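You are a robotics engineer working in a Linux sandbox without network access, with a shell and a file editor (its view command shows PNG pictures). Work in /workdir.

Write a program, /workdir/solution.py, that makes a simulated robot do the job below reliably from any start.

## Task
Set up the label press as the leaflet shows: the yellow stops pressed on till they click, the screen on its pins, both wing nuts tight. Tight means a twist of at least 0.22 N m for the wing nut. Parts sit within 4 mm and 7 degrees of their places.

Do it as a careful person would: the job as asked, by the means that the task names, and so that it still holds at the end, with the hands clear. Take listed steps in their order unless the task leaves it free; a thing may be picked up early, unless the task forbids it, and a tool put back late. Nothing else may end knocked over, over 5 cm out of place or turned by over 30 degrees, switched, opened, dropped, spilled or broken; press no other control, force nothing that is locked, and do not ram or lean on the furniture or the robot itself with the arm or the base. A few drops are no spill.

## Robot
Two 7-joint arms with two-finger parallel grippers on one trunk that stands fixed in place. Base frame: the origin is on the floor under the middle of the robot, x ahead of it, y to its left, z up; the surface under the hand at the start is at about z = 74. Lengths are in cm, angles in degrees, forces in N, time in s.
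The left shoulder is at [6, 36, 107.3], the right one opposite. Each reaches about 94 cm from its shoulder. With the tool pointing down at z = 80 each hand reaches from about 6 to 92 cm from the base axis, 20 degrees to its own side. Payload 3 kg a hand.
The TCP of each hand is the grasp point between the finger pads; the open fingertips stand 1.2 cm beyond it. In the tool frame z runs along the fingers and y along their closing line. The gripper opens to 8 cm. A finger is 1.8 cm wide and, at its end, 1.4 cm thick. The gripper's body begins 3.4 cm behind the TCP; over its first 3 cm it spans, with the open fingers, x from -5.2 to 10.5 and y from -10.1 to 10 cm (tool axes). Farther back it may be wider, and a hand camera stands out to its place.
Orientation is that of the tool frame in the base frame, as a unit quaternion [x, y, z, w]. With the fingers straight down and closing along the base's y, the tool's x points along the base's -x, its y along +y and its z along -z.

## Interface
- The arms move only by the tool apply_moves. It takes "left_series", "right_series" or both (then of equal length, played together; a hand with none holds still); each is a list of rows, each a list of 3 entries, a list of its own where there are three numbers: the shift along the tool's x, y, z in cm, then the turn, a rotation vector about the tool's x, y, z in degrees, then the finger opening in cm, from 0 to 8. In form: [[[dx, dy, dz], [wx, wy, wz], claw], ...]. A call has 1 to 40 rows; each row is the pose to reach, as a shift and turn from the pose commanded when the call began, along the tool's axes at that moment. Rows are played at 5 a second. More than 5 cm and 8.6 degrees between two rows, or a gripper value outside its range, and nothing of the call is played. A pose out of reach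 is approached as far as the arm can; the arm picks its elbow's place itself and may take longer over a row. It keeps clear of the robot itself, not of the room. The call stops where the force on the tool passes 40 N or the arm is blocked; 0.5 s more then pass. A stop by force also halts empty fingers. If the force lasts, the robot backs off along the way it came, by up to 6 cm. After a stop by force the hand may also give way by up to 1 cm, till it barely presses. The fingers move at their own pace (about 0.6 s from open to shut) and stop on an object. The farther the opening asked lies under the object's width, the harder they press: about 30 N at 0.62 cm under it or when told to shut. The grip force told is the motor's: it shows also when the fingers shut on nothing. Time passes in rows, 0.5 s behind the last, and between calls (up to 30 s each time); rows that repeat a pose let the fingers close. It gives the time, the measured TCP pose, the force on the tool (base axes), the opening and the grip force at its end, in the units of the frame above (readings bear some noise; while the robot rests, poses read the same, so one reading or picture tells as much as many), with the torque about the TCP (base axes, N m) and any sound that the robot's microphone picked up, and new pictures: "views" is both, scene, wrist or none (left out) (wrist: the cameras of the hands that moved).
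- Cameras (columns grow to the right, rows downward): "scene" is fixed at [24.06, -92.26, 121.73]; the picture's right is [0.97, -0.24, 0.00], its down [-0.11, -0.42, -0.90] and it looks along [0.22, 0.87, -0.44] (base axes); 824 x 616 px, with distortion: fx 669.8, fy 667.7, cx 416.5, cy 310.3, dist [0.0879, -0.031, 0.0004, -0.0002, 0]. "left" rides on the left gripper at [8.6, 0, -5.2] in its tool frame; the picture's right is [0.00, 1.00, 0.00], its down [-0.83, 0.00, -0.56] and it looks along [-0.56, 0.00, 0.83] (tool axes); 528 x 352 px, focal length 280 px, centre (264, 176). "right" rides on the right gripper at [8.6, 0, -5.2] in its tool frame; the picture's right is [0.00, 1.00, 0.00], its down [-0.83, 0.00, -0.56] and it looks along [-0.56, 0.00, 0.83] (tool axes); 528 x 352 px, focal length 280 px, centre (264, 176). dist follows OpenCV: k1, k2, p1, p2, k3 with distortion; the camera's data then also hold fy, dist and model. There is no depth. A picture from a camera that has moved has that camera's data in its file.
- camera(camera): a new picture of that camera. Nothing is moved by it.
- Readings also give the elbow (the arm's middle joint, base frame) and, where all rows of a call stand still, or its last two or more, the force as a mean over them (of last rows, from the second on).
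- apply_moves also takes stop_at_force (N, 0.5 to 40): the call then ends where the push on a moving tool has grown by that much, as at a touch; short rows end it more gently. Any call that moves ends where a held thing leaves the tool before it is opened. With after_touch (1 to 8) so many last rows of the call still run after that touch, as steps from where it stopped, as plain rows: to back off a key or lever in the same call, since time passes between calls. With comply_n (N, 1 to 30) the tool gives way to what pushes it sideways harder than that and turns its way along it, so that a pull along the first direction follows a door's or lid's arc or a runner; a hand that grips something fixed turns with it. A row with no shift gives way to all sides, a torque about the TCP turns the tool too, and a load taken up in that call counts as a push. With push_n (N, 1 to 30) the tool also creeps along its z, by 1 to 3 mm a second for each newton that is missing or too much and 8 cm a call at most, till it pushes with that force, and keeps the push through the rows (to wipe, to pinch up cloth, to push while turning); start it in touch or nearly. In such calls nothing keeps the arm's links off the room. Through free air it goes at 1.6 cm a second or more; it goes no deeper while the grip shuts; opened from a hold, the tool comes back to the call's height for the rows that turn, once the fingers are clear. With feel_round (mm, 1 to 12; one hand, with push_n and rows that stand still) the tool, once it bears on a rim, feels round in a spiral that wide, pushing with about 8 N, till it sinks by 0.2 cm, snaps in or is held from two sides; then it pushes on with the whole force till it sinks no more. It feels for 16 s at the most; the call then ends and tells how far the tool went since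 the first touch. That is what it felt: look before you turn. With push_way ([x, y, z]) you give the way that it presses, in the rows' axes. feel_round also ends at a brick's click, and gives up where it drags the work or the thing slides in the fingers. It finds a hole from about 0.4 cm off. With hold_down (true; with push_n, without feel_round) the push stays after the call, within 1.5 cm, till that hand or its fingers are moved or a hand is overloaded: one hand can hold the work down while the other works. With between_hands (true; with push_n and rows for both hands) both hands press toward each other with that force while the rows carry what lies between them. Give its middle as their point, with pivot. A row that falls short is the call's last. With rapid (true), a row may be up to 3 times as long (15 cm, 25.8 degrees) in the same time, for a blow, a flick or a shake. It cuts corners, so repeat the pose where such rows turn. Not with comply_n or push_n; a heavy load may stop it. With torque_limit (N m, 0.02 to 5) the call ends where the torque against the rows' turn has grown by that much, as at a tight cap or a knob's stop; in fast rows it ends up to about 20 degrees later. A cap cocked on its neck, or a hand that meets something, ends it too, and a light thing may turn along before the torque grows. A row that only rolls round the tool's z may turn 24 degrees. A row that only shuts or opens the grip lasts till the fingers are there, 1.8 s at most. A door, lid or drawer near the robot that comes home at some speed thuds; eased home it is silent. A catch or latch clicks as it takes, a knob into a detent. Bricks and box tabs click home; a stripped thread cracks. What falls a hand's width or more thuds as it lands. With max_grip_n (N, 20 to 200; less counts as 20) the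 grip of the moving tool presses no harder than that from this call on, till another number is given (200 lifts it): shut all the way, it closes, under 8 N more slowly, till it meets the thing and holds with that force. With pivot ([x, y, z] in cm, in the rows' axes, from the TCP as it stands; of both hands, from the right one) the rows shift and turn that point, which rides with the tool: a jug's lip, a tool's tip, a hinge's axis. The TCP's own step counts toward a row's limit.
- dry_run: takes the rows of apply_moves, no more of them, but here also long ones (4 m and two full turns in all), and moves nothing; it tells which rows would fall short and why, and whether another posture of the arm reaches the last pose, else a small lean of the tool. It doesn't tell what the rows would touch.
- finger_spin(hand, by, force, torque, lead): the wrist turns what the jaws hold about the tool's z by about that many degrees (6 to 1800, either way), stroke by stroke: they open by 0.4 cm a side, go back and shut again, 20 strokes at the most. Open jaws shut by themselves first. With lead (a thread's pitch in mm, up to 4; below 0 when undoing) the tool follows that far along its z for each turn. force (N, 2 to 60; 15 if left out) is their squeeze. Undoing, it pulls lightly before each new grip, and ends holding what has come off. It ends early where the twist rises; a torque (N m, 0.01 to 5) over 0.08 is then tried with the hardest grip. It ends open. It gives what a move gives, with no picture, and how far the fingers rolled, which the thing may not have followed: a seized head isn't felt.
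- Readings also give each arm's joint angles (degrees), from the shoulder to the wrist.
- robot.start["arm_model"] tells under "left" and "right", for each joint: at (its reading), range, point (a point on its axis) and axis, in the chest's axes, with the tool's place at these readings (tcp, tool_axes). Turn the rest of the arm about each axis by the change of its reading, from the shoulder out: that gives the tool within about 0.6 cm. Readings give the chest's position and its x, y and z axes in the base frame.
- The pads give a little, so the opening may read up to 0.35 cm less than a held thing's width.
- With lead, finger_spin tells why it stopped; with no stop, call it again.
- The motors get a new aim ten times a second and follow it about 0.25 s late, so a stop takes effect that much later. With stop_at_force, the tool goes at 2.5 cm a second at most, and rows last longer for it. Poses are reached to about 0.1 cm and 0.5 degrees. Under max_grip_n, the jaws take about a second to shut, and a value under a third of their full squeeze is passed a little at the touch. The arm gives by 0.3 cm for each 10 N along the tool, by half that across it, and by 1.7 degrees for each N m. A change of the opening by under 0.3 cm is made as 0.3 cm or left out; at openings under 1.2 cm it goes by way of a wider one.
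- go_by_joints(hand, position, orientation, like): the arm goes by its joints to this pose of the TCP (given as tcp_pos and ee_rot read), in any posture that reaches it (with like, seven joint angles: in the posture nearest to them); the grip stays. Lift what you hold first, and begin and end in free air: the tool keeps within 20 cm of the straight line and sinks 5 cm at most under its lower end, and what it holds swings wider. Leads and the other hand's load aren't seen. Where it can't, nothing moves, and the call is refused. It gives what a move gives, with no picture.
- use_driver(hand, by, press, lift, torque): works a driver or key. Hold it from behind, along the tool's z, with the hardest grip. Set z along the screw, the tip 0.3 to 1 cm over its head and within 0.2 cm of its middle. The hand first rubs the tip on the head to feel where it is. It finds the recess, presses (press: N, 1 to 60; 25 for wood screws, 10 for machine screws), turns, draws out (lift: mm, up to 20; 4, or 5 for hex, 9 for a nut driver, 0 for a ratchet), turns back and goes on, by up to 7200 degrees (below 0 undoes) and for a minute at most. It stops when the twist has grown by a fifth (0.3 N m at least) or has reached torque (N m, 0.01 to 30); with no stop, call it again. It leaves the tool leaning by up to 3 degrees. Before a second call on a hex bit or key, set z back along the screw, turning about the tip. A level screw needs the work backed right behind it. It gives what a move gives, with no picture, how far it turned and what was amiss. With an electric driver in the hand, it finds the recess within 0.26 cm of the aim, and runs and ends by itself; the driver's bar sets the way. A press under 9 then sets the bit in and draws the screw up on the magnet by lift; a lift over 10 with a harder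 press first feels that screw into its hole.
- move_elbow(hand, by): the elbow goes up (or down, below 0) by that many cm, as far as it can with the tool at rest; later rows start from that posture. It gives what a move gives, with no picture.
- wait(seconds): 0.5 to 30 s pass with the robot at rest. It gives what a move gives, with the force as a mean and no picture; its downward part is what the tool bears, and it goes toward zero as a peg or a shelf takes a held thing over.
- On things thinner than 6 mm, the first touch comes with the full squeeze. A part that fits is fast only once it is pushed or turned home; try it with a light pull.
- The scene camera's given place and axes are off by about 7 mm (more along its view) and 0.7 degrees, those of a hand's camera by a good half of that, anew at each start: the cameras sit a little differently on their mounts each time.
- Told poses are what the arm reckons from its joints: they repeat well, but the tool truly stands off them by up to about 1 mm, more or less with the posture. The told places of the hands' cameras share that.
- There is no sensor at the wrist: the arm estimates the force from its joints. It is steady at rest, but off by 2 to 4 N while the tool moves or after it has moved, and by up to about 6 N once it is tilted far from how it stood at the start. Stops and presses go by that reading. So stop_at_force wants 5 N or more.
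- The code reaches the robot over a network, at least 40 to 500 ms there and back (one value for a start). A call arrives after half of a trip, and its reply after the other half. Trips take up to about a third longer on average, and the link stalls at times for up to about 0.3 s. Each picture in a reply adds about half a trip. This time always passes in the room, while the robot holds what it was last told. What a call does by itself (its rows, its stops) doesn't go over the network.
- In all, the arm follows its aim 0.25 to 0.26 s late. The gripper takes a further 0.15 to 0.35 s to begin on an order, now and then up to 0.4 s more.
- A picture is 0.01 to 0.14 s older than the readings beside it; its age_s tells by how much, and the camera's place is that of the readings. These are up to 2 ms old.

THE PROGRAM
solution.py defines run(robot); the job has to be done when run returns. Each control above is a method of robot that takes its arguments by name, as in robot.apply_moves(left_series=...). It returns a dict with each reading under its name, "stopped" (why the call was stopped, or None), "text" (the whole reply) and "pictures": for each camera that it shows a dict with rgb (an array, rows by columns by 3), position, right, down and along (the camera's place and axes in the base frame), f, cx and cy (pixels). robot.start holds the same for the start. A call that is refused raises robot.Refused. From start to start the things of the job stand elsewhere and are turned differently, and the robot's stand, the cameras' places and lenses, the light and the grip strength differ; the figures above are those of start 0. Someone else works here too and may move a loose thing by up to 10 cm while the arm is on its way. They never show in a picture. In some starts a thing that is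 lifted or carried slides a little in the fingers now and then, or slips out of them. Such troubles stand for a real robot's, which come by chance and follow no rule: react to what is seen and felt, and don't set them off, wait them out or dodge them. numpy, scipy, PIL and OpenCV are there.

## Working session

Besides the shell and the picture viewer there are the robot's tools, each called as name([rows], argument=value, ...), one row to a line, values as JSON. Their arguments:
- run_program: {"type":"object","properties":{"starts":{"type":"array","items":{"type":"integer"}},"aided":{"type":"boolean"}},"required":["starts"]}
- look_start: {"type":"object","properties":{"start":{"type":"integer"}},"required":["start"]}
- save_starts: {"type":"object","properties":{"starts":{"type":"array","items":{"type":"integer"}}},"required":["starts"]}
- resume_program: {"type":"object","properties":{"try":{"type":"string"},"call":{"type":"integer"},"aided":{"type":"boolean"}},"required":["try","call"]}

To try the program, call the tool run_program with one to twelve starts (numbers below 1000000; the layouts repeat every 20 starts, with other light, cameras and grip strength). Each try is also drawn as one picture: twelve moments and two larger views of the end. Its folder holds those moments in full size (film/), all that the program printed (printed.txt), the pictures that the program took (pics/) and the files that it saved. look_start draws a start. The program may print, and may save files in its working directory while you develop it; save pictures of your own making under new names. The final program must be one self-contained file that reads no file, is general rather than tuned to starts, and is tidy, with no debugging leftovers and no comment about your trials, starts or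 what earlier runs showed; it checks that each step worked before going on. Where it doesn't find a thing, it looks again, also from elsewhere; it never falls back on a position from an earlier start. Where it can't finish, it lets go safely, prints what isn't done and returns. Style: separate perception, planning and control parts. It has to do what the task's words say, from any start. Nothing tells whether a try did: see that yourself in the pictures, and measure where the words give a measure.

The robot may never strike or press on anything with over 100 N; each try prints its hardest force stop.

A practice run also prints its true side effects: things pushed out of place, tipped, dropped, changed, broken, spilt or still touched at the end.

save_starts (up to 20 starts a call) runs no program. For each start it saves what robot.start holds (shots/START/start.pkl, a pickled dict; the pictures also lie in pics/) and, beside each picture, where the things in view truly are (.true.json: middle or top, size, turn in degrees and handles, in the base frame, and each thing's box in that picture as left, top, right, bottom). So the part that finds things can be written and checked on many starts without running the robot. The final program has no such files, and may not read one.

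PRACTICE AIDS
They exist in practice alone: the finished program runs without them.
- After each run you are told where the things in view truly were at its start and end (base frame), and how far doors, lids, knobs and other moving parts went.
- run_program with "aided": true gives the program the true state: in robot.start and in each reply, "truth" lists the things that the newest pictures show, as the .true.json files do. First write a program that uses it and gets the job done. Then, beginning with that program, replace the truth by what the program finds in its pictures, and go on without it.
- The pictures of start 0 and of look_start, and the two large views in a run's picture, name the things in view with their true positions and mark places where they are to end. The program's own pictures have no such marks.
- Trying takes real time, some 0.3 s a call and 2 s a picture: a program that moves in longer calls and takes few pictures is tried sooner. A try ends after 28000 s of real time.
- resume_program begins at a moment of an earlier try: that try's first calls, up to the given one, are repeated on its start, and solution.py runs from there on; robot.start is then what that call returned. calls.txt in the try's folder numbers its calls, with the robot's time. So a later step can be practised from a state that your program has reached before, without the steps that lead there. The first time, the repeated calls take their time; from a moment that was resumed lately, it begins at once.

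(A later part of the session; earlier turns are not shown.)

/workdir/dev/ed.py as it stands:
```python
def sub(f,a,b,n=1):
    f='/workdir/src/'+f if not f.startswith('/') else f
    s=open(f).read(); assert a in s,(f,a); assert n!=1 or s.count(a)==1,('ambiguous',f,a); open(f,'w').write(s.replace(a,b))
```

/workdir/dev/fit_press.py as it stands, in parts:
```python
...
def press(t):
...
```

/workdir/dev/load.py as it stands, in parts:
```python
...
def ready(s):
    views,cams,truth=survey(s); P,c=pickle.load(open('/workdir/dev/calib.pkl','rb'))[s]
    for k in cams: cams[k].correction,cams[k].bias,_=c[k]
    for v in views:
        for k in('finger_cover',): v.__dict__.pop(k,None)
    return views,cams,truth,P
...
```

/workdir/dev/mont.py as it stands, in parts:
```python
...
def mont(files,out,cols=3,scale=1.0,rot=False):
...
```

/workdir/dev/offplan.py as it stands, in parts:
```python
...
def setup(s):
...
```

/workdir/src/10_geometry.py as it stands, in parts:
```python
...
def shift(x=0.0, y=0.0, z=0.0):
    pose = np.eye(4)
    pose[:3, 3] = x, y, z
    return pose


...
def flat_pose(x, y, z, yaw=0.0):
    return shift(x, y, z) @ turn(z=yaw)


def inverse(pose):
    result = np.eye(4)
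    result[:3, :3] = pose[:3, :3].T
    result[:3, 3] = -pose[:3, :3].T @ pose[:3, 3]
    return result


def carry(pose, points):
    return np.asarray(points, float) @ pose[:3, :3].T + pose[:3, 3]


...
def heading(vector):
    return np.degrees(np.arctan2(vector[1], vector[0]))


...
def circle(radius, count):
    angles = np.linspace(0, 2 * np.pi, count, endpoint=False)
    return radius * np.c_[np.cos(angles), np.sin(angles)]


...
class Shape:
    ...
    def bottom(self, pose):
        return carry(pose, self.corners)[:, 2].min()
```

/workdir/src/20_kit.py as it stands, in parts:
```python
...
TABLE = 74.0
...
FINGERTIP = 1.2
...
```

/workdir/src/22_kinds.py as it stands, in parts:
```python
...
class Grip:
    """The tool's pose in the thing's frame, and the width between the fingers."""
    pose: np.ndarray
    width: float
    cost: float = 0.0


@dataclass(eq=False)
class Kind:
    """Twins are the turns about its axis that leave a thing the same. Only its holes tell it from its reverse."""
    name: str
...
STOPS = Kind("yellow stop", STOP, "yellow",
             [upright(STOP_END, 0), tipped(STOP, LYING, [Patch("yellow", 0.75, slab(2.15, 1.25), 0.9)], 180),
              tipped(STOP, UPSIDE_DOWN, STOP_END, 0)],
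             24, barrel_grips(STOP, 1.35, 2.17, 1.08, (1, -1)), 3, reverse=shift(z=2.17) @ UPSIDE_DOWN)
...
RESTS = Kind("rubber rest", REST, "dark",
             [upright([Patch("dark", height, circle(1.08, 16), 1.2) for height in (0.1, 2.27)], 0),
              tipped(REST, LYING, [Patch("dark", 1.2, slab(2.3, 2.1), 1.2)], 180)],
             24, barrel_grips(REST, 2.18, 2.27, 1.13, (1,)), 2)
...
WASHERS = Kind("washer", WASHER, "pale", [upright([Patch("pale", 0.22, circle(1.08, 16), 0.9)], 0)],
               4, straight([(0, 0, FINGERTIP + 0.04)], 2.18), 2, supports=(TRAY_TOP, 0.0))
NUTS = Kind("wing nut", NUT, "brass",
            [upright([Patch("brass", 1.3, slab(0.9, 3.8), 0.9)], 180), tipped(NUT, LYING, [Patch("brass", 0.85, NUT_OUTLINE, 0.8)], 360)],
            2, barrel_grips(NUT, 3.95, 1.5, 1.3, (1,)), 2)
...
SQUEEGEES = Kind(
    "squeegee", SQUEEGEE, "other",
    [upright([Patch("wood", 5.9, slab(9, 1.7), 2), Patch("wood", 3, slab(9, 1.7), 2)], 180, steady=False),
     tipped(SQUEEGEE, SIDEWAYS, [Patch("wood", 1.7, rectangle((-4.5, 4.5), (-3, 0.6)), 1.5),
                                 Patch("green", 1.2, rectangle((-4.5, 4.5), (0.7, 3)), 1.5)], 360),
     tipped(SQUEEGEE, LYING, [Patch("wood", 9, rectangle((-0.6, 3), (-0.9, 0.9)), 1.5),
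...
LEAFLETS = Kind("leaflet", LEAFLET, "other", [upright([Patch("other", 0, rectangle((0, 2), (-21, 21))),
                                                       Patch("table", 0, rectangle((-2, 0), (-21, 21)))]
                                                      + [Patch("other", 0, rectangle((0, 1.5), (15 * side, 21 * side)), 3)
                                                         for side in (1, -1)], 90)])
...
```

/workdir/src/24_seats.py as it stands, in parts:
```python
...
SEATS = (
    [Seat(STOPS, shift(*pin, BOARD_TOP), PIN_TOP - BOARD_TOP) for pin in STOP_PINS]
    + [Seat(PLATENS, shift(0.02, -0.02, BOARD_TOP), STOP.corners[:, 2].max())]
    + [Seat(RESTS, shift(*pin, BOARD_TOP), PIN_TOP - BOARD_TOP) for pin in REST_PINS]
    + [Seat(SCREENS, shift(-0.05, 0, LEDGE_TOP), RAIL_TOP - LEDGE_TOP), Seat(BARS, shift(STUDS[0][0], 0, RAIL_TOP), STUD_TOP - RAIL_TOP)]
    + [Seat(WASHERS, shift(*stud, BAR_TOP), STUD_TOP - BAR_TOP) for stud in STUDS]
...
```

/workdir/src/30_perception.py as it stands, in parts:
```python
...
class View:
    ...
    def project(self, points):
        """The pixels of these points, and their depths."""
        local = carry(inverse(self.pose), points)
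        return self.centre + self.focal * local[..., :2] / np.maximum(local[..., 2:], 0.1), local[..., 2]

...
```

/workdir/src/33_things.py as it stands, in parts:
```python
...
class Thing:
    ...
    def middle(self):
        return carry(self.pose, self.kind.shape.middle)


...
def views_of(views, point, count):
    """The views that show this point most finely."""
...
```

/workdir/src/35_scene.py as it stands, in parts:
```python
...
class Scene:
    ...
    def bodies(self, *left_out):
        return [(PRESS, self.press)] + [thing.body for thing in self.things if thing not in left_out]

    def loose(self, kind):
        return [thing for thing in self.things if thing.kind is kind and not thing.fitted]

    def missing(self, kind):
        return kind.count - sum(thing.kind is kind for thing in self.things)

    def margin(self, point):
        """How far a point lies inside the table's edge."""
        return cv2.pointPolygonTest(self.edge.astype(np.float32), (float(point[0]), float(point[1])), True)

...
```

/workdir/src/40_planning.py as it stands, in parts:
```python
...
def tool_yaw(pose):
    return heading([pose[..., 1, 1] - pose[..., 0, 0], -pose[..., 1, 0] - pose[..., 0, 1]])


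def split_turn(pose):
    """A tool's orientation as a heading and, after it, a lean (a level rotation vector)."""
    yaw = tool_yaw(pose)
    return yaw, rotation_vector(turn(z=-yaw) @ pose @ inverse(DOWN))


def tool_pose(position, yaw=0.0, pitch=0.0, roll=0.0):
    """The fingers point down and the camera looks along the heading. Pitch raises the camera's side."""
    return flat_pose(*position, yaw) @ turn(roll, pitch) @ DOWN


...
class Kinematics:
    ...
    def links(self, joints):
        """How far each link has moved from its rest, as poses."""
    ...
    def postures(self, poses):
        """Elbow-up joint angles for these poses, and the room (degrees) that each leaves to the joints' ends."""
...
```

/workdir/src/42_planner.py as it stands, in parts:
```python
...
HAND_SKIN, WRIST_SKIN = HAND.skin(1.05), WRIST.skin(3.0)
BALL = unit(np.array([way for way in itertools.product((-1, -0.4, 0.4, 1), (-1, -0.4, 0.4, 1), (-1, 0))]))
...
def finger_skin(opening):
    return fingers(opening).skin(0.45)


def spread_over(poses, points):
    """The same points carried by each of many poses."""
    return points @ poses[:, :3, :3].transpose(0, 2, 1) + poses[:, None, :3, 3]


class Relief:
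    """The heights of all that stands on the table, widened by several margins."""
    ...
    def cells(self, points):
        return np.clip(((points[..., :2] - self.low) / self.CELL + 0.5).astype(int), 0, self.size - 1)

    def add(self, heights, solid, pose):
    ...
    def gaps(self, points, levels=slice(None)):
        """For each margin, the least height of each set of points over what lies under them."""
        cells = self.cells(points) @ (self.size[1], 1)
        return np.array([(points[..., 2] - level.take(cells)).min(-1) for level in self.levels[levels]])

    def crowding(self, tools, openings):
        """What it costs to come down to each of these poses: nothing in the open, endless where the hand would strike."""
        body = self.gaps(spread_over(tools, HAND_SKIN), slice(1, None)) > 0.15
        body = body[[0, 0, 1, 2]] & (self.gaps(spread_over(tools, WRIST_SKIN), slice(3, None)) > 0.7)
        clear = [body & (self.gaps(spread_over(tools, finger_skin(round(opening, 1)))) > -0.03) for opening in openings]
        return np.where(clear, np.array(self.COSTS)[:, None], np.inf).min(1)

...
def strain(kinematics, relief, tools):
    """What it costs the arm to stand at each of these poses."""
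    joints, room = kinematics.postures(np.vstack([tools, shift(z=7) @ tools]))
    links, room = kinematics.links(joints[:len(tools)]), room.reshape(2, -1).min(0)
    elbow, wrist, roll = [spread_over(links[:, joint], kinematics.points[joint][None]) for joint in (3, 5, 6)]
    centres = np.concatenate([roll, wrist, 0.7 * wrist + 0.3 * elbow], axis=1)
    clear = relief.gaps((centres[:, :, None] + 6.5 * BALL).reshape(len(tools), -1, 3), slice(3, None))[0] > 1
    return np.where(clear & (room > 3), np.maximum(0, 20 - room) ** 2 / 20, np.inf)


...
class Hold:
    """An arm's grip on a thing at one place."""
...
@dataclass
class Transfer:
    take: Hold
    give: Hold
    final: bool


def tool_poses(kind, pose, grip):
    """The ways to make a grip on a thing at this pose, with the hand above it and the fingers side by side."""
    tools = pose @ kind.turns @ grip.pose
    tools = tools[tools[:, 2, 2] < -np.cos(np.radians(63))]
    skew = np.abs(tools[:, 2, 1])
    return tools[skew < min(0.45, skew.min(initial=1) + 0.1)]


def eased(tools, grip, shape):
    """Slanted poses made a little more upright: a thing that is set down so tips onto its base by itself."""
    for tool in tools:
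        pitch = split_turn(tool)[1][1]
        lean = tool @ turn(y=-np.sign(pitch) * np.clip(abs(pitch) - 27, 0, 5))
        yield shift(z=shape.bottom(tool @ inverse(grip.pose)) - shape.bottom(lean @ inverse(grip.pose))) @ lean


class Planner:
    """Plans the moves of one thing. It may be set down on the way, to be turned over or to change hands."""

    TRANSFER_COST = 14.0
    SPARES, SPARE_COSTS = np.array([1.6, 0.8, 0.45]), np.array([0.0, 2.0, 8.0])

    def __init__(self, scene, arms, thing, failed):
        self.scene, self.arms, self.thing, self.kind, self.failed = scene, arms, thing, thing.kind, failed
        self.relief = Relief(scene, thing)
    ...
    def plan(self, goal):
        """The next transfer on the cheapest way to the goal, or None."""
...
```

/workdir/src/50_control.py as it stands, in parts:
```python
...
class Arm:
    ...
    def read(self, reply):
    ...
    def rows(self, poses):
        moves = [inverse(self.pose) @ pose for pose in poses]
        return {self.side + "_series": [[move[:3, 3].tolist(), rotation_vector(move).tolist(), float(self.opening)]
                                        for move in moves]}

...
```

```bash
cd /workdir && cat dev/offplan.py /tmp/c2.py; ls /tmp/scene*.pkl | wc -l; cat dev/mont.py
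```

```text
exec(open('/workdir/dev/load.py').read())
K={k.name:k for k in Scene.ORDER}
class R: pass
def setup(s):
    P,th,cl,edge,bare=pickle.load(open(f'/tmp/scene{s}.pkl','rb')); sc=Scene(P); sc.edge,sc.bare=edge,bare
    sc.things=[Thing(K[n],T) for n,T in th]; sc.clutter=[(Shape([Prism(c,0,13)]),shift(z=TABLE)) for c in cl]
    r=R(); r.start=pickle.load(open(f'/workdir/shots/{s}/start.pkl','rb'))
    truth=survey(s)[2]
    for t in sc.loose(STOPS):
        tr=min([q for q in truth if 'stop' in q['name']],key=lambda q:np.linalg.norm(t.middle-q['centre']))
        if abs(wrap(heading(t.pose[:,2])-tr['yaw']+90))>90: t.pose=t.pose@STOPS.reverse
    return sc,[Arm(r,'left'),Arm(r,'right')]
if __name__=='__main__':
  for s in map(int,sys.argv[1:]):
    sc,arms=setup(s); o=[]; t0=time.time()
    for seat in SEATS:
        th=sc.loose(seat.kind)[0]; x=seat.kind.name.split()[-1][:3]+':'
        for n in range(5):
            tr=Planner(sc,arms,th,[]).plan(sc.press@seat.pose)
            if tr is None: x+='NONE'+str(carry(inverse(sc.press),th.middle)[:2].round()); break
            p=split_turn(tr.take.tool)[1][1]
            x+=tr.take.arm.side[0].upper()+(f'/' if p>5 else '\\' if p<-5 else '')+(f'{tr.take.cost:.0f}' if tr.take.cost>7 else '')+(f'>{tr.give.cost:.0f}' if tr.give.cost>7 else '')
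            T=tr.give.tool@inverse(tr.give.grip.pose)
            if tr.final: break
            st=min(seat.kind.stances,key=lambda st:-(st.pose[2,2]*T[2,2]+(1-abs(st.pose[2,2]))*(max(abs(st.pose[2,:2]@T[2,:2]),seat.kind.twins>2)*np.hypot(*T[2,:2]))))
            up=T[2,:3]; ax=np.eye(3)[np.abs(up).argmax()]*np.sign(up[np.abs(up).argmax()])
            if np.abs(up).max()>0.99: w=np.cross(T[:3,:3]@ax,UP); T=twisted(T,np.r_[0,0,0,np.degrees(w)]); T[2,3]+=TABLE-seat.kind.shape.bottom(T)
            th.pose=T
        th.pose,th.fitted=sc.press@seat.pose,True; o.append(x)
    print(s,*o,f'{time.time()-t0:.0f}s',flush=True)
exec(open('/workdir/dev/load.py').read())
NM={'yellow stop':'yellow lay stop','platen':'white platen','rubber rest':'rubber screen rest','screen':'printing screen','washer':'thick washer'}
for s in map(int,sys.argv[1:]):
    views,cams,truth,P=ready(s); sv=[v for v in views if v.tag=='survey']; t0=time.time()
    sc=Scene(P); sc.survey(sv); o=[]
    for k in sc.ORDER:
        tr=[t for t in truth if t['name']==NM.get(k.name,k.name)]; x=k.name.split()[-1][:4]+':'+'MISSING'*sc.missing(k)
        for th in sc.loose(k):
            x+=f' {th.quality*100:.0f}'
            if tr:
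                t=min(tr,key=lambda t:np.linalg.norm(th.middle[:2]-t['centre'][:2])); x+='!'*int(np.linalg.norm(th.middle[:2]-t['centre'][:2])>0.5)
                pass
                pass
        o.append(x)
    print(s,*o,len(sc.clutter),f'{time.time()-t0:.0f}s',flush=True)
    pickle.dump((P,[(th.kind.name,th.pose) for th in sc.things],[c[0].solids[0].polygon for c in sc.clutter],sc.edge,sc.bare),open(f'/tmp/scene{s}.pkl','wb'))
20
import sys,cv2,numpy as np
def mont(files,out,cols=3,scale=1.0,rot=False):
    ims=[cv2.imread(f) if isinstance(f,str) else f for f in files]
    if rot: ims=[i[::-1,::-1] for i in ims]
    ims=[cv2.resize(i,None,fx=scale,fy=scale,interpolation=cv2.INTER_CUBIC if scale>1 else cv2.INTER_AREA) for i in ims]
    h=max(i.shape[0] for i in ims); w=max(i.shape[1] for i in ims)
    rows=(len(ims)+cols-1)//cols
    M=np.zeros((rows*h,cols*w,3),np.uint8)
    for k,i in enumerate(ims):
        M[k//cols*h:k//cols*h+i.shape[0],k%cols*w:k%cols*w+i.shape[1]]=i
        if isinstance(files[k],str): cv2.putText(M,files[k].split('/')[-1][:-4],(k%cols*w+3,k//cols*h+14),0,0.45,(0,255,255),1)
    cv2.imwrite(out,M)
if __name__=='__main__':
    mont(sys.argv[5:],sys.argv[1],int(sys.argv[2]),float(sys.argv[3]),sys.argv[4]=='1')
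```

```bash
cd /workdir && (python3 dev/offplan.py 0 1 2 3 4 5 6 7 8 9 > /tmp/o1.txt & python3 dev/offplan.py 10 11 12 13 14 15 16 17 18 19 > /tmp/o2.txt; wait); cat /tmp/o1.txt /tmp/o2.txt
cat > /tmp/m1.py <<'EOF'
exec(open('/workdir/dev/offplan.py').read().split("if __name__")[0])
ims=[]
for s in range(20):
    sc,arms=setup(s); r=Relief(sc); h=np.full(r.size,TABLE,np.float32)
    for shape,pose in sc.bodies()+sc.clutter:
        for so in shape.solids: r.add(h,so,pose)
    im=cv2.applyColorMap(np.uint8(np.clip((h-TABLE)**.6*60,0,255)),cv2.COLORMAP_JET); im[h==TABLE]=255
    e=r.cells(sc.edge); cv2.polylines(im,[e[:,::-1].astype(np.int32)],True,(0,0,0),2)
    for t in sc.things:
        if t.kind in(STOPS,NUTS):
            c=r.cells(t.middle); cv2.circle(im,(int(c[1]),int(c[0])),20,(0,0,255) if t.kind is NUTS else (0,160,0),2)
    im=im[::-1,::-1][130:,:].copy(); cv2.putText(im,str(s),(10,50),0,2,(0,0,0),3); ims.append(im)
mont(ims,'/tmp/a.png',4,0.5)
EOF
python3 /tmp/m1.py
```

```text
0 sto:L19L/L sto:L20L/L sto:NONE[17. -1.] pla:L res:L res:L scr:L bar:R10>10 was:R was:R nut:L\11>11L/L nut:R/17R cou:R cou:R pot:R squ:L 41s
1 sto:L/L sto:L\L sto:L15R\L pla:L res:L res:L scr:L bar:R was:R was:R nut:R\L nut:RR\R cou:L cou:L pot:L squ:R 19s
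2 sto:RR/L sto:RL\R sto:L/R pla:L res:L res:R scr:L bar:R was:R was:R nut:RR\R nut:R\11>11R/R cou:L cou:L pot:R squ:R 26s
3 sto:L\L sto:R\L sto:R\L pla:L/12>8L res:L res:L/12>8L scr:R bar:R was:R was:R nut:L/L nut:NONE[-12.   7.] cou:L cou:L pot:L squ:R 18s
4 sto:NONE[ 16. -11.] sto:R\L sto:RR/R pla:L res:L res:R scr:L bar:R was:R was:R nut:L/L nut:NONE[  3. -17.] cou:L cou:R pot:R squ:R\L\>78 24s
5 sto:LL\>7L sto:L12 sto:LL\L pla:L res:L res:R scr:L bar:R was:R was:R nut:NONE[17. -8.] nut:LL/L cou:L cou:R pot:R\8>8R squ:R 16s
6 sto:LR\L sto:RL\L sto:R/L pla:L res:R res:L scr:L bar:R was:R was:R nut:R\8L nut:RR/R cou:L cou:L pot:L squ:R 25s
7 sto:R9R\R sto:R\9>8R/R sto:L20L/L pla:L res:L res:R scr:L bar:R was:R was:NONE[ 14. -43.] nut:RR\L nut:R/10L cou:L cou:R pot:R\8>8R squ:R 33s
8 sto:R\17L sto:R\L sto:R\R pla:L res:R res:R scr:R bar:R was:R was:R nut:NONE[-13.   3.] nut:L12R/R cou:L cou:L pot:L squ:R8 13s
9 sto:RR\R sto:R/R sto:R\R pla:L res:R res:L14 scr:R bar:R was:R was:R nut:R/R nut:NONE[-14.  -0.] cou:R cou:R pot:L squ:L 16s
10 sto:L\13L sto:NONE[ 28. -17.] sto:LL\L pla:L res:L res:L scr:L bar:R was:R was:R nut:R/19R nut:LR/L cou:L cou:R pot:R squ:R 20s
11 sto:RR/R sto:NONE[ -8. -16.] sto:R/R pla:L res:R res:R scr:R bar:R was:R was:R nut:RR\R nut:R\R cou:R cou:L pot:R squ:R 17s
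12 sto:NONE[-12.  -2.] sto:LR\L sto:RR\L pla:L res:L res:R scr:L bar:R was:R was:R nut:RR\R nut:LR/R cou:L cou:L pot:L squ:R 20s
13 sto:L/8R sto:RR\R sto:LL/R pla:L res:R res:R/12>8R scr:L bar:R was:R was:R nut:RR\R nut:NONE[-13.   4.] cou:L cou:L pot:L squ:R\9L/>78 38s
14 sto:RR/R sto:R/R sto:RR/R pla:L res:R res:NONE[18. -4.] scr:L bar:R was:R was:R nut:RR\R nut:R\7R cou:R cou:L pot:R squ:R 34s
15 sto:L18L/R sto:LR\L sto:LL/R pla:L res:L res:L8 scr:L bar:R was:R was:R nut:NONE[ -5. -17.] nut:R\7L cou:R cou:L pot:R squ:NONE[ 20. -47.] 23s
16 sto:L/L sto:RR/R sto:R/L pla:L res:R res:R scr:L bar:R10>10 was:R was:R nut:NONE[-13. -12.] nut:R28>8R\R cou:L8 cou:L pot:R squ:R 23s
17 sto:L/L sto:RR/R sto:L20>8L/L pla:L res:L res:R scr:L bar:R was:R was:R nut:LR/L nut:R\R cou:R cou:R pot:L squ:R/15>33 26s
18 sto:L12L\L sto:R\R sto:RR/R pla:L res:L res:R scr:L bar:R was:R was:R nut:L/16>11L\L nut:R/>8L cou:L cou:R pot:R squ:L 49s
19 sto:R\R sto:R/R sto:R\R pla:L res:R9 res:R scr:L bar:R was:R was:R nut:NONE[-12.  -5.] nut:R\R cou:L cou:L/12>8L pot:L squ:R 15s
```

View /tmp/a.png

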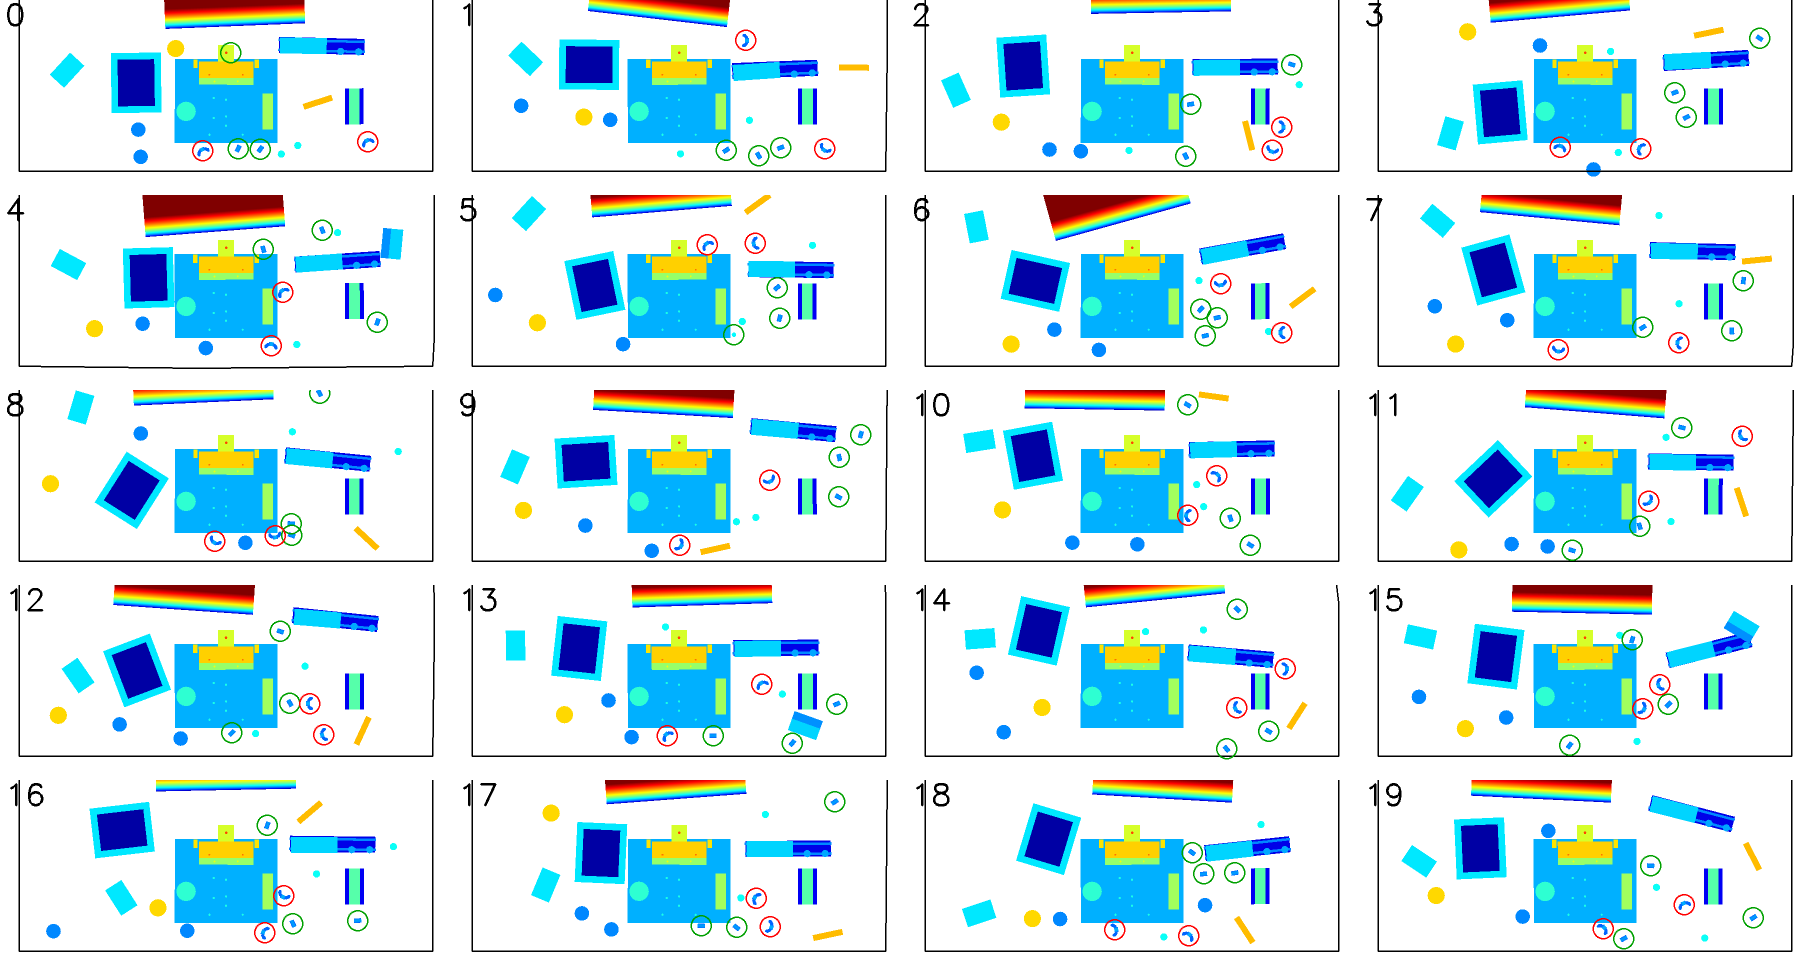

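```bash
cd /workdir && cat > /tmp/d1.py <<'EOF'
exec(open('/workdir/dev/offplan.py').read().split("if __name__")[0])
def why(s,kind,at,upto):
    sc,arms=setup(s)
    th=min(sc.loose(kind),key=lambda t:np.linalg.norm(carry(inverse(sc.press),t.middle)[:2]-at))
    for seat in SEATS[:upto]:
        t=[t for t in sc.loose(seat.kind) if t is not th][0]; t.pose,t.fitted=sc.press@seat.pose,True
    print(s,kind.name,carry(inverse(sc.press),th.middle),'axis',(inverse(sc.press)@th.pose)[:3,2],'leaflet',carry(inverse(sc.press),sc.loose(LEAFLETS)[0].pose[:3,3]),heading(sc.loose(LEAFLETS)[0].pose[:,0]))
    rel=Relief(sc,th); rows=[]
    for gi,g in enumerate(kind.grips):
        T=tool_poses(kind,th.pose,g)
        for t in T:
            t=t[None]; b=rel.gaps(spread_over(t,HAND_SKIN))[:,0]; w=rel.gaps(spread_over(t,WRIST_SKIN))[:,0]; f=rel.gaps(spread_over(t,finger_skin(round(g.width+.45,1))))[:,0]
            st=[strain(a.kinematics,rel,t)[0] for a in arms] if min(b[1]-.15,w[3]-.7,f[0]+.03)>-1.5 else None
            rows.append((min(b[1]-.15,w[3]-.7,f[0]+.03),gi,round(tool_yaw(t[0])),round(split_turn(t[0])[1][1]),b[:2].round(2),w[3].round(2),f[0].round(2),st))
    for r in sorted(rows,key=lambda r:-r[0])[:4]: print('   ',*r[1:])
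why(7,WASHERS,(14,-43),9); why(14,RESTS,(18,-4),5); why(10,STOPS,(28,-17),2); why(0,STOPS,(17,-1),2); why(15,SQUEEGEES,(20,-47),15)
EOF
python3 /tmp/d1.py
```

```text
7 washer [ 13.811 -43.344   1.31 ] axis [0. 0. 1.] leaflet [25.303 10.663  0.   ] -5.38176627931428
    0 90 0 [1.34 1.34] 5.39 0.04 [np.float64(inf), np.float64(inf)]
    0 -90 0 [0.94 0.94] 5.39 0.04 [np.float64(inf), np.float64(inf)]
    0 0 0 [-0.16 -0.16] 5.39 -0.21 [np.float64(inf), np.float64(inf)]
    0 180 0 [-0.16 -0.16] 5.39 -0.21 [np.float64(inf), np.float64(inf)]
14 rubber rest [18.441 -4.037  1.15 ] axis [0. 0. 1.] leaflet [27.817 -7.029  0.   ] 5.733792069998557
    23 -60 0 [0.36 0.36] 3.79 1.45 [np.float64(inf), np.float64(inf)]
    20 -60 0 [-0.29 -0.29] 3.14 0.8 [np.float64(inf), np.float64(inf)]
    23 120 0 [-0.66 -0.66] 3.79 1.45 [np.float64(inf), np.float64(inf)]
    21 -75 20 [-0.67 -0.67] 6.87 0.79 [np.float64(inf), np.float64(0.0)]
10 yellow stop [ 27.977 -16.656   0.675] axis [-0.508 -0.861 -0.   ] leaflet [26.597 11.219  0.   ] -0.957304741297041
    0 59 0 [-1.29 -1.29] 4.26 0.11 [np.float64(inf), np.float64(inf)]
    12 59 0 [-1.29 -1.29] 4.26 -0.54 [np.float64(inf), np.float64(inf)]
    14 59 0 [-1.29 -1.29] 4.26 0.11 [np.float64(inf), np.float64(inf)]
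    5 59 -20 [-1.95 -1.95] 3.95 -0.49 None
0 yellow stop [16.61  -1.368  0.675] axis [-0.947 -0.321 -0.   ] leaflet [24.602 -2.752  0.   ] 2.329861080787081
    8 109 -10 [-2.48 -2.48] 3.18 -5.29 None
    11 -71 10 [-2.48 -2.48] 3.18 -5.29 None
    9 109 -5 [-2.63 -2.63] 2.82 -5.32 None
    9 109 -35 [-3.11 -3.67] -0.42 -5.32 None
15 squeegee [ 19.741 -46.976   0.9  ] axis [ 0.857 -0.516  0.   ] leaflet [23.974  0.962  0.   ] -1.1919551425579311
    19 -121 52 [0.28 0.28] 4.44 -0.33 [np.float64(inf), np.float64(0.0)]
    20 -121 58 [-0.2 -0.2] 3.69 -0.16 [np.float64(inf), np.float64(0.0)]
    22 59 -32 [0.68 0.68] 7.45 -0.4 [np.float64(inf), np.float64(0.0)]
    17 -121 -38 [-0.27 -0.27] 6.8 -0.35 [np.float64(inf), np.float64(inf)]
```

```bash
cd /workdir && cat >> /tmp/d1.py <<'EOF'
print()
def st2(s,at,z,yaw):
    sc,arms=setup(s); rel=Relief(sc); T=tool_pose((*carry(sc.press,(*at,0))[:2],TABLE+z),yaw)
    for a in arms:
        k=a.kinematics; j,room=k.postures([T,shift(z=7)@T]); links=k.links(j[:1])
        e,w,r=[spread_over(links[:,q],k.points[q][None])[0,0] for q in (3,5,6)]
        print(s,a.side,T[:3,3],j[0].round(),room.round(),'wrist',w.round(),'roll',r.round(),[rel.gaps((c+6.5*BALL)[None],slice(3,None))[0,0].round(1) for c in (r,w,.7*w+.3*e)])
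st2(7,(13.8,-43.3),2.5,90); st2(14,(18.4,-4),2.65,-60); st2(10,(28,-16.6),1.3,59)
EOF
python3 /tmp/d1.py | tail -6
```

```text
7 left [ 60.838 -41.321  76.5  ] [  55.  101.    0.   28.   -0.   97. -215.] [-1. -1.] wrist [ 43. -16.  75.] roll [ 42. -15.  61.] [np.float64(-22.4), np.float64(-7.4), np.float64(-3.2)]
7 right [ 60.838 -41.321  76.5  ] [ -5.  33.  -0. 125.   0.  23. -96.] [49. 47.] wrist [ 52. -40.  97.] roll [ 61. -41.  86.] [np.float64(2.0), np.float64(14.5), np.float64(24.2)]
14 left [ 70.357 -17.028  76.65 ] [ 39.  91.   0.  28.  -0.  76. -21.] [-1. -1.] wrist [59. -8. 87.] roll [ 64. -12.  75.] [np.float64(-12.0), np.float64(2.0), np.float64(8.5)]
14 right [ 70.357 -17.028  76.65 ] [17. 46. -0. 97.  0. 37. 76.] [43. 43.] wrist [ 62. -20.  97.] roll [ 70. -17.  87.] [np.float64(-0.9), np.float64(12.0), np.float64(21.5)]
10 left [ 70.06  -19.645  75.3  ] [ 41.  94.   0.  28.  -0.  78. 100.] [-1. -1.] wrist [57. -8. 83.] roll [ 61. -11.  70.] [np.float64(-14.0), np.float64(-3.0), np.float64(0.5)]
10 right [ 70.06  -19.645  75.3  ] [ 14.  47.  -0.  99.   0.  35. -45.] [52. 61.] wrist [ 62. -22.  96.] roll [ 70. -20.  85.] [np.float64(-0.4), np.float64(14.5), np.float64(22.6)]
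```

```bash
cd /workdir && cat > /tmp/e.py <<'EOF'
exec(open('/workdir/dev/ed.py').read())
sub('42_planner.py','''    elbow, wrist, roll = [spread_over(links[:, joint], kinematics.points[joint][None]) for joint in (3, 5, 6)]
    centres = np.concatenate([roll, wrist, 0.7 * wrist + 0.3 * elbow], axis=1)
''','''    elbow, wrist = [spread_over(links[:, joint], kinematics.points[joint][None]) for joint in (3, 5)]
    centres = np.concatenate([spread_over(tools, np.array([[0, 0, -20.0]])), wrist, 0.7 * wrist + 0.3 * elbow], axis=1)
''')
s=open('/workdir/src/42_planner.py').read()
a=s.index('class Planner:')
s=s[:a]+'''def rough_grips(thing):
    """Grips from above at any heading. The thing may turn in them, so they only serve to bring it into the open."""
    shape, grips = thing.kind.shape, []
    skin, tip = carry(thing.pose, shape.skin(0.15)), shift(z=FINGERTIP)
    low, high = skin[:, 2].min(), skin[:, 2].max()
    for yaw, aside, pitch in itertools.product(range(0, 360, 15), (0, 0.4, -0.4), (0, 20, -20)):
        height = max(low + 0.12, high - 1.4) + 0.3 * bool(pitch)
        tool = tool_pose((*thing.middle[:2], height), yaw, pitch) @ shift(x=aside) @ inverse(tip)
        points = carry(inverse(tool), skin)
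        points = points[(np.abs(points[:, 0]) < 1.0) & (points[:, 2] < FINGERTIP + 0.1)]
        first, last = points[points[:, 1].argmin()], points[points[:, 1].argmax()]
        width, skew = last[1] - first[1], abs(last[0] - first[0])
        if width < 7:
            pose = inverse(thing.pose) @ tool @ shift(y=(first[1] + last[1]) / 2)
            grips.append(Grip(pose, width, 10 * abs(aside) + 0.3 * abs(pitch) + 5 * skew / width, rough=True))
    return grips


class Planner:
    """Plans the moves of one thing. It may be set down on the way, to be turned over or to change hands."""

    TRANSFER_COST = 14.0
    SPARES, SPARE_COSTS = np.array([1.6, 0.8, 0.45]), np.array([0.0, 2.0, 8.0])

    def __init__(self, scene, arms, thing, failed=(), ignored=None):
        self.scene, self.arms, self.thing, self.kind, self.failed = scene, arms, thing, thing.kind, failed
        self.relief = Relief(scene, thing, ignored)

    def holds(self, poses, grips, giving=False):
        """The best hold on the thing for each pose, arm and grip."""
        best = {}
        for number, grip in enumerate(grips):
            options = [(place, tool) for place, pose in enumerate(poses) for tool in tool_poses(self.kind, pose, grip)]
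            if not options:
                continue
            places, tools = map(np.array, zip(*options))
            if giving:
                tools = np.array(list(eased(tools, grip, self.kind.shape)))
            openings = np.minimum(8, grip.width + self.SPARES)
            costs = self.relief.crowding(tools, openings) + self.SPARE_COSTS[:, None]
            free = np.isfinite(costs.min(0))
            if not free.any():
                continue
            places, tools, costs = places[free], tools[free], costs[:, free]
            for arm in self.arms:
                totals = costs.min(0) + grip.cost + strain(arm.kinematics, self.relief, tools) + self.mistrust(arm, tools)
                for index in np.argsort(-totals)[np.isinf(totals).sum():]:
                    opening = openings[costs[:, index].argmin()]
                    best[places[index], arm, number] = Hold(arm, grip, tools[index], opening, totals[index])
        return best

    def mistrust(self, arm, tools):
        """Poses like those that went wrong cost more, and so does a camera that looks back at the robot."""
        costs = 0.3 * tools[:, 0, 0] + 0.3
        for hold in self.failed:
            near = np.linalg.norm(tools[:, :3, 3] - hold.tool[:3, 3], axis=1) < 2
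            costs = costs + 15 * (hold.arm is arm) * near * (np.abs(tools - hold.tool)[:, :3, :3].max((1, 2)) < 0.4)
        return costs

    def spots(self, count, avoided=None):
        """Roomy places on the bare table, well apart and not far from the press."""
        points = self.scene.bare
        taken = np.uint8(self.relief.levels[0] < TABLE + 0.05)
        room = cv2.distanceTransform(taken, cv2.DIST_L2, 3)[tuple(self.relief.cells(points).T)] * Relief.CELL
        room = np.minimum(room, [self.scene.margin(point) - 2 for point in points]) - self.kind.shape.radius
        merit = np.minimum(room, 5) - 0.07 * np.linalg.norm(points - self.scene.press[:2, 3], axis=1)
        merit = np.where(room > 1.2, merit - 0.04 * np.linalg.norm(points - self.thing.pose[:2, 3], axis=1), -np.inf)
        if avoided is not None:
            merit[np.linalg.norm(points - avoided.middle[:2], axis=1) < 18] = -np.inf
        spots = []
        while len(spots) < count and np.isfinite(merit.max()):
            spots.append(points[merit.argmax()])
            merit[np.linalg.norm(points - spots[-1], axis=1) < 11] = -np.inf
        return spots

    def stations(self, count):
        """Poses at which the thing may be set down."""
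        poses = []
        for spot, stance in itertools.product(self.spots(count), self.kind.stances):
            if stance.steady and not (stance.pose[2, 2] < -0.9):
                yaws = range(0, 360, 30) if stance.span else [0]
                poses += [flat_pose(*spot, TABLE, yaw) @ stance.pose for yaw in yaws]
        return poses

    def toward(self, goal):
        """The next transfer on the cheapest way to the goal, or None."""
        start, finish = [self.holds([pose], self.kind.grips) for pose in (self.thing.pose, goal)]
        for hold in finish.values():
            hold.cost += 25 * (hold.tool[2, 2] > -0.99) + 50 * (hold.tool[2, 2] > -0.9)
        if not start or not finish:
            return None
        least = min(hold.cost for hold in start.values()) + min(hold.cost for hold in finish.values())
        for count, extra in ((0, 12), (2, 45), (8, np.inf)):
            cost, transfer = self.cheapest(start, finish, self.stations(count))
            if cost < least + extra:
                return transfer
        return None

    def cheapest(self, start, finish, stations):
        takes, gives = [self.holds(stations, self.kind.grips, giving) for giving in (False, True)]
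        onward = {key[1:]: (hold.cost, hold, True) for key, hold in finish.items()}
        for _ in range(3):
            values = {}
            for (place, *way), hold in takes.items():
                values[place] = min(values.get(place, np.inf), hold.cost + onward.get(tuple(way), [np.inf])[0])
            for (place, *way), hold in gives.items():
                cost = hold.cost + self.TRANSFER_COST + values.get(place, np.inf)
                if cost < onward.get(tuple(way), [np.inf])[0]:
                    onward[tuple(way)] = cost, hold, False
        ways = [(hold.cost + onward[key[1:]][0], hold, *onward[key[1:]][1:]) for key, hold in start.items() if key[1:] in onward]
        cost, *transfer = min(ways, key=lambda way: way[0], default=[np.inf])
        return cost, Transfer(self.thing, *transfer) if transfer else None

    def takes(self):
        """Holds on the thing where it is, the best first; rough ones if there are no others."""
        holds = self.holds([self.thing.pose], self.kind.grips) or self.holds([self.thing.pose], rough_grips(self.thing))
        return sorted(holds.values(), key=lambda hold: hold.cost)

    def put_down(self, arm, grip, pose, avoided=None):
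        """The best hold for setting the thing on a free spot the same way up as at this pose, or None."""
        stance = shift(*-pose[:2, 3], -self.kind.shape.bottom(pose)) @ pose
        poses = [flat_pose(*spot, TABLE, yaw) @ stance for spot in self.spots(5, avoided) for yaw in range(0, 360, 30)]
        holds = [hold for hold in self.holds(poses, [grip]).values() if hold.arm is arm]
        return min(holds, key=lambda hold: hold.cost + 0.03 * np.linalg.norm(hold.tool[:3, 3] - pose[:3, 3]), default=None)

    def aside(self, avoided=None):
        """A transfer to a free spot, or None."""
        for take in self.takes()[:8]:
            give = self.put_down(take.arm, take.grip, self.thing.pose, avoided)
            if give:
                return Transfer(self.thing, take, give, False)
        return None


def next_transfer(scene, arms, things, goal, failed):
    """What to move so that one of these things gets to the goal: itself if it can be, else what is in its way."""
    for choose in (lambda planner: planner.toward(goal), Planner.aside):
        for thing in things:
            transfer = choose(Planner(scene, arms, thing, failed))
            if transfer:
                return transfer
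    for thing in things:
        for other in scene.neighbours(thing, 14):
            if Planner(scene, arms, thing, failed, other).takes():
                transfer = Planner(scene, arms, other, failed).aside(thing)
                if transfer:
                    return transfer
    return None
'''
s=s.replace('''class Transfer:
    take: Hold''','''class Transfer:
    thing: Thing
    take: Hold''').replace('''    tools = pose @ kind.turns @ grip.pose
''','''    tools = pose @ kind.turns[:1 if grip.rough else None] @ grip.pose
''')
open('/workdir/src/42_planner.py','w').write(s)
sub('22_kinds.py','''    cost: float = 0.0


@dataclass(eq=False)
class Kind''','''    cost: float = 0.0
    rough: bool = False


@dataclass(eq=False)
class Kind''')
sub('35_scene.py','''    def missing(self, kind):''','''    def neighbours(self, thing, reach):
        """The loose parts near a thing, the nearest first."""
        gaps = {other: np.linalg.norm(other.middle - thing.middle) - other.kind.shape.radius
                for other in self.things if other is not thing and other.kind.grips and not other.fitted}
        return [other for other in sorted(gaps, key=gaps.get) if gaps[other] < reach]

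    def missing(self, kind):''')
sub('/workdir/dev/offplan.py','''        th=sc.loose(seat.kind)[0]; x=seat.kind.name.split()[-1][:3]+':'
        for n in range(5):
            tr=Planner(sc,arms,th,[]).plan(sc.press@seat.pose)
''','''        th=sc.loose(seat.kind)[0]; x=seat.kind.name.split()[-1][:3]+':'
        for n in range(6):
            tr=next_transfer(sc,arms,sc.loose(seat.kind),sc.press@seat.pose,[])
            if tr: th=tr.thing; x+='~'*tr.take.grip.rough+(th.kind is not seat.kind)*f'({th.kind.name})'
''')
sub('/workdir/dev/offplan.py','''T[2,3]+=TABLE-seat.kind.shape.bottom(T)''','''T[2,3]+=TABLE-th.kind.shape.bottom(T)''')
sub('/workdir/dev/offplan.py','''            th.pose=T
''','''            th.pose=T; sc.things.remove(th); sc.things.insert(0,th)
''')
EOF
python3 /tmp/e.py; export OMP_NUM_THREADS=1 OPENBLAS_NUM_THREADS=1; (python3 dev/offplan.py 0 1 2 3 4 5 6 7 8 9 > /tmp/o1.txt & python3 dev/offplan.py 10 11 12 13 14 15 16 17 18 19 > /tmp/o2.txt; wait); cat /tmp/o1.txt /tmp/o2.txt | sed 's/pla:[LR] //; s/res:[LR] //g; s/scr:[LR] //; s/bar:R //; s/was:R //g; s/cou:[LR] //g; s/pot:[LR] //'
```

```text
0 sto:L18L\L sto:L20>7L\L sto:NONE[17. -1.] bar:R10>10 nut:L\11>11L/L nut:R/17R squ:L 22s
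1 sto:L/L sto:L\L sto:L15R/L nut:R\L nut:RR/R squ:R 18s
2 sto:RR/L sto:RL\R sto:L/R nut:RR\R nut:RR\R squ:R 22s
3 sto:L\L sto:R\L sto:R\L pla:L/12>8L res:L/12>8L nut:L/L nut:R21R\L squ:R 21s
4 sto:R\L sto:RR/R sto:~R/26>13R>7R/L nut:L/L nut:~LR/L squ:R\L\>78 33s
5 sto:LR/L sto:L12 sto:LL\L nut:LR/L nut:~L/10>8~L~L~L~L~L pot:R\8>8R squ:R 19s
6 sto:LR\R sto:R/7L sto:R/L nut:R\8L nut:RR/R squ:R 20s
7 sto:R9R\R sto:RR/L sto:R/23L nut:RR\L nut:R/10L pot:R\8>8R squ:R 21s
8 sto:R\17L sto:R\L sto:R\R nut:L12R/R nut:~LRR/L squ:R8 16s
9 sto:RR\R sto:R\R sto:R\R res:L14 nut:R/R nut:~L7L/R squ:L 17s
10 sto:L/7L sto:LL\R sto:~RL/13>8L\L nut:R/19R nut:R/L squ:R 23s
11 sto:RR/R sto:R/R sto:~L10L\L nut:RR/R nut:R\R squ:R 19s
12 sto:LR\L sto:RR\L sto:~LRR\L nut:R/R nut:LR/R squ:R 25s
13 sto:L/8R sto:RR\R sto:LL/R nut:RR/R nut:~LRL/L squ:R\9L/>78 37s
14 sto:RR/R sto:R/R sto:RR/L res:R11 nut:RR\R nut:R\7R squ:R 24s
15 sto:L18L\L sto:LR\L sto:LL/R nut:R/R nut:~RLR/R squ:NONE[ 20. -47.] 28s
16 sto:L/L sto:RR/R sto:R/L bar:R10>10 nut:R28>8R/R nut:~LR\L cou:L8 squ:R 24s
17 sto:L/L sto:RR\R sto:L20>8L/L nut:R/L nut:R\L squ:R/15>33 23s
18 sto:L12L\L sto:R\L sto:LL\L nut:L/16>11L\L nut:R/>8L squ:L 33s
19 sto:R\R sto:R/R sto:R\R res:R9 nut:R\R nut:~LLR/L cou:L/12>8L squ:R 20s
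```

```bash
cd /workdir && cat > /tmp/d2.py <<'EOF'
exec(open('/workdir/dev/offplan.py').read().split("if __name__")[0])
sc,arms=setup(5)
th=min(sc.loose(NUTS),key=lambda t:np.linalg.norm(carry(inverse(sc.press),t.middle)[:2]-(17,-8)))
for seat in SEATS[:11]:
    t=[t for t in sc.loose(seat.kind) if t is not th][0]; t.pose,t.fitted=sc.press@seat.pose,True
tr=next_transfer(sc,arms,[th],sc.press@SEATS[11].pose,[]); print(th.pose,tr.take.tool,tr.give.tool,tr.give.tool@inverse(tr.give.grip.pose),sep='\n')
EOF
python3 /tmp/d2.py; python3 - <<'EOF'
exec(open('/workdir/dev/load.py').read())
ims=[]
for s in (4,13,15):
    views,cams,truth,P=ready(s); t=[t for t in truth if t['name']=='squeegee'][0]; print(s,t,[ (q['name'],q['centre'],q['yaw']) for q in truth if 'ribbed' in q['name']])
    for v in views_of([v for v in views if v.tag=='survey'],np.array(t['centre']),2):
        p=v.project(np.array(t['centre']))[0]; ims.append(cv2.resize(cv2.getRectSubPix(v.rgb[:,:,::-1].copy(),(200,200),tuple(map(float,p))),None,fx=2,fy=2,interpolation=cv2.INTER_CUBIC)[::-1,::-1])
mont(ims,'/tmp/a.png',3)
EOF
```

```text
[[-0.     0.58  -0.815 60.322]
 [-0.    -0.815 -0.58  -5.868]
 [-1.     0.     0.    74.75 ]
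 [ 0.     0.     0.     1.   ]]
[[-0.908  0.259 -0.33  59.786]
 [ 0.243  0.966  0.089 -6.868]
 [ 0.342  0.    -0.94  75.548]
 [ 0.     0.     0.     1.   ]]
[[  0.908  -0.259   0.33   64.567]
 [ -0.243  -0.966  -0.089 -10.994]
 [  0.342   0.     -0.94   75.548]
 [  0.      0.      0.      1.   ]]
[[  0.     -0.58    0.815  64.031]
 [  0.      0.815   0.58  -11.994]
 [ -1.      0.      0.     74.75 ]
 [  0.      0.      0.      1.   ]]
4 {'name': 'squeegee', 'centre': [59.7, -57.7, 74.9], 'size': [1.8, 9.0, 6.1], 'yaw': 85.0, 'tilt': 90, 'foot_top_z': [74.0, 75.8]} []
13 {'name': 'squeegee', 'centre': [42.3, -50.8, 74.9], 'size': [1.8, 9.0, 6.1], 'yaw': -36.0, 'tilt': 90, 'foot_top_z': [74.0, 75.8]} []
15 {'name': 'squeegee', 'centre': [66.8, -44.9, 75.7], 'size': [1.8, 9.0, 6.1], 'yaw': -166.0, 'tilt': 96, 'foot_top_z': [74.0, 77.5]} []
```

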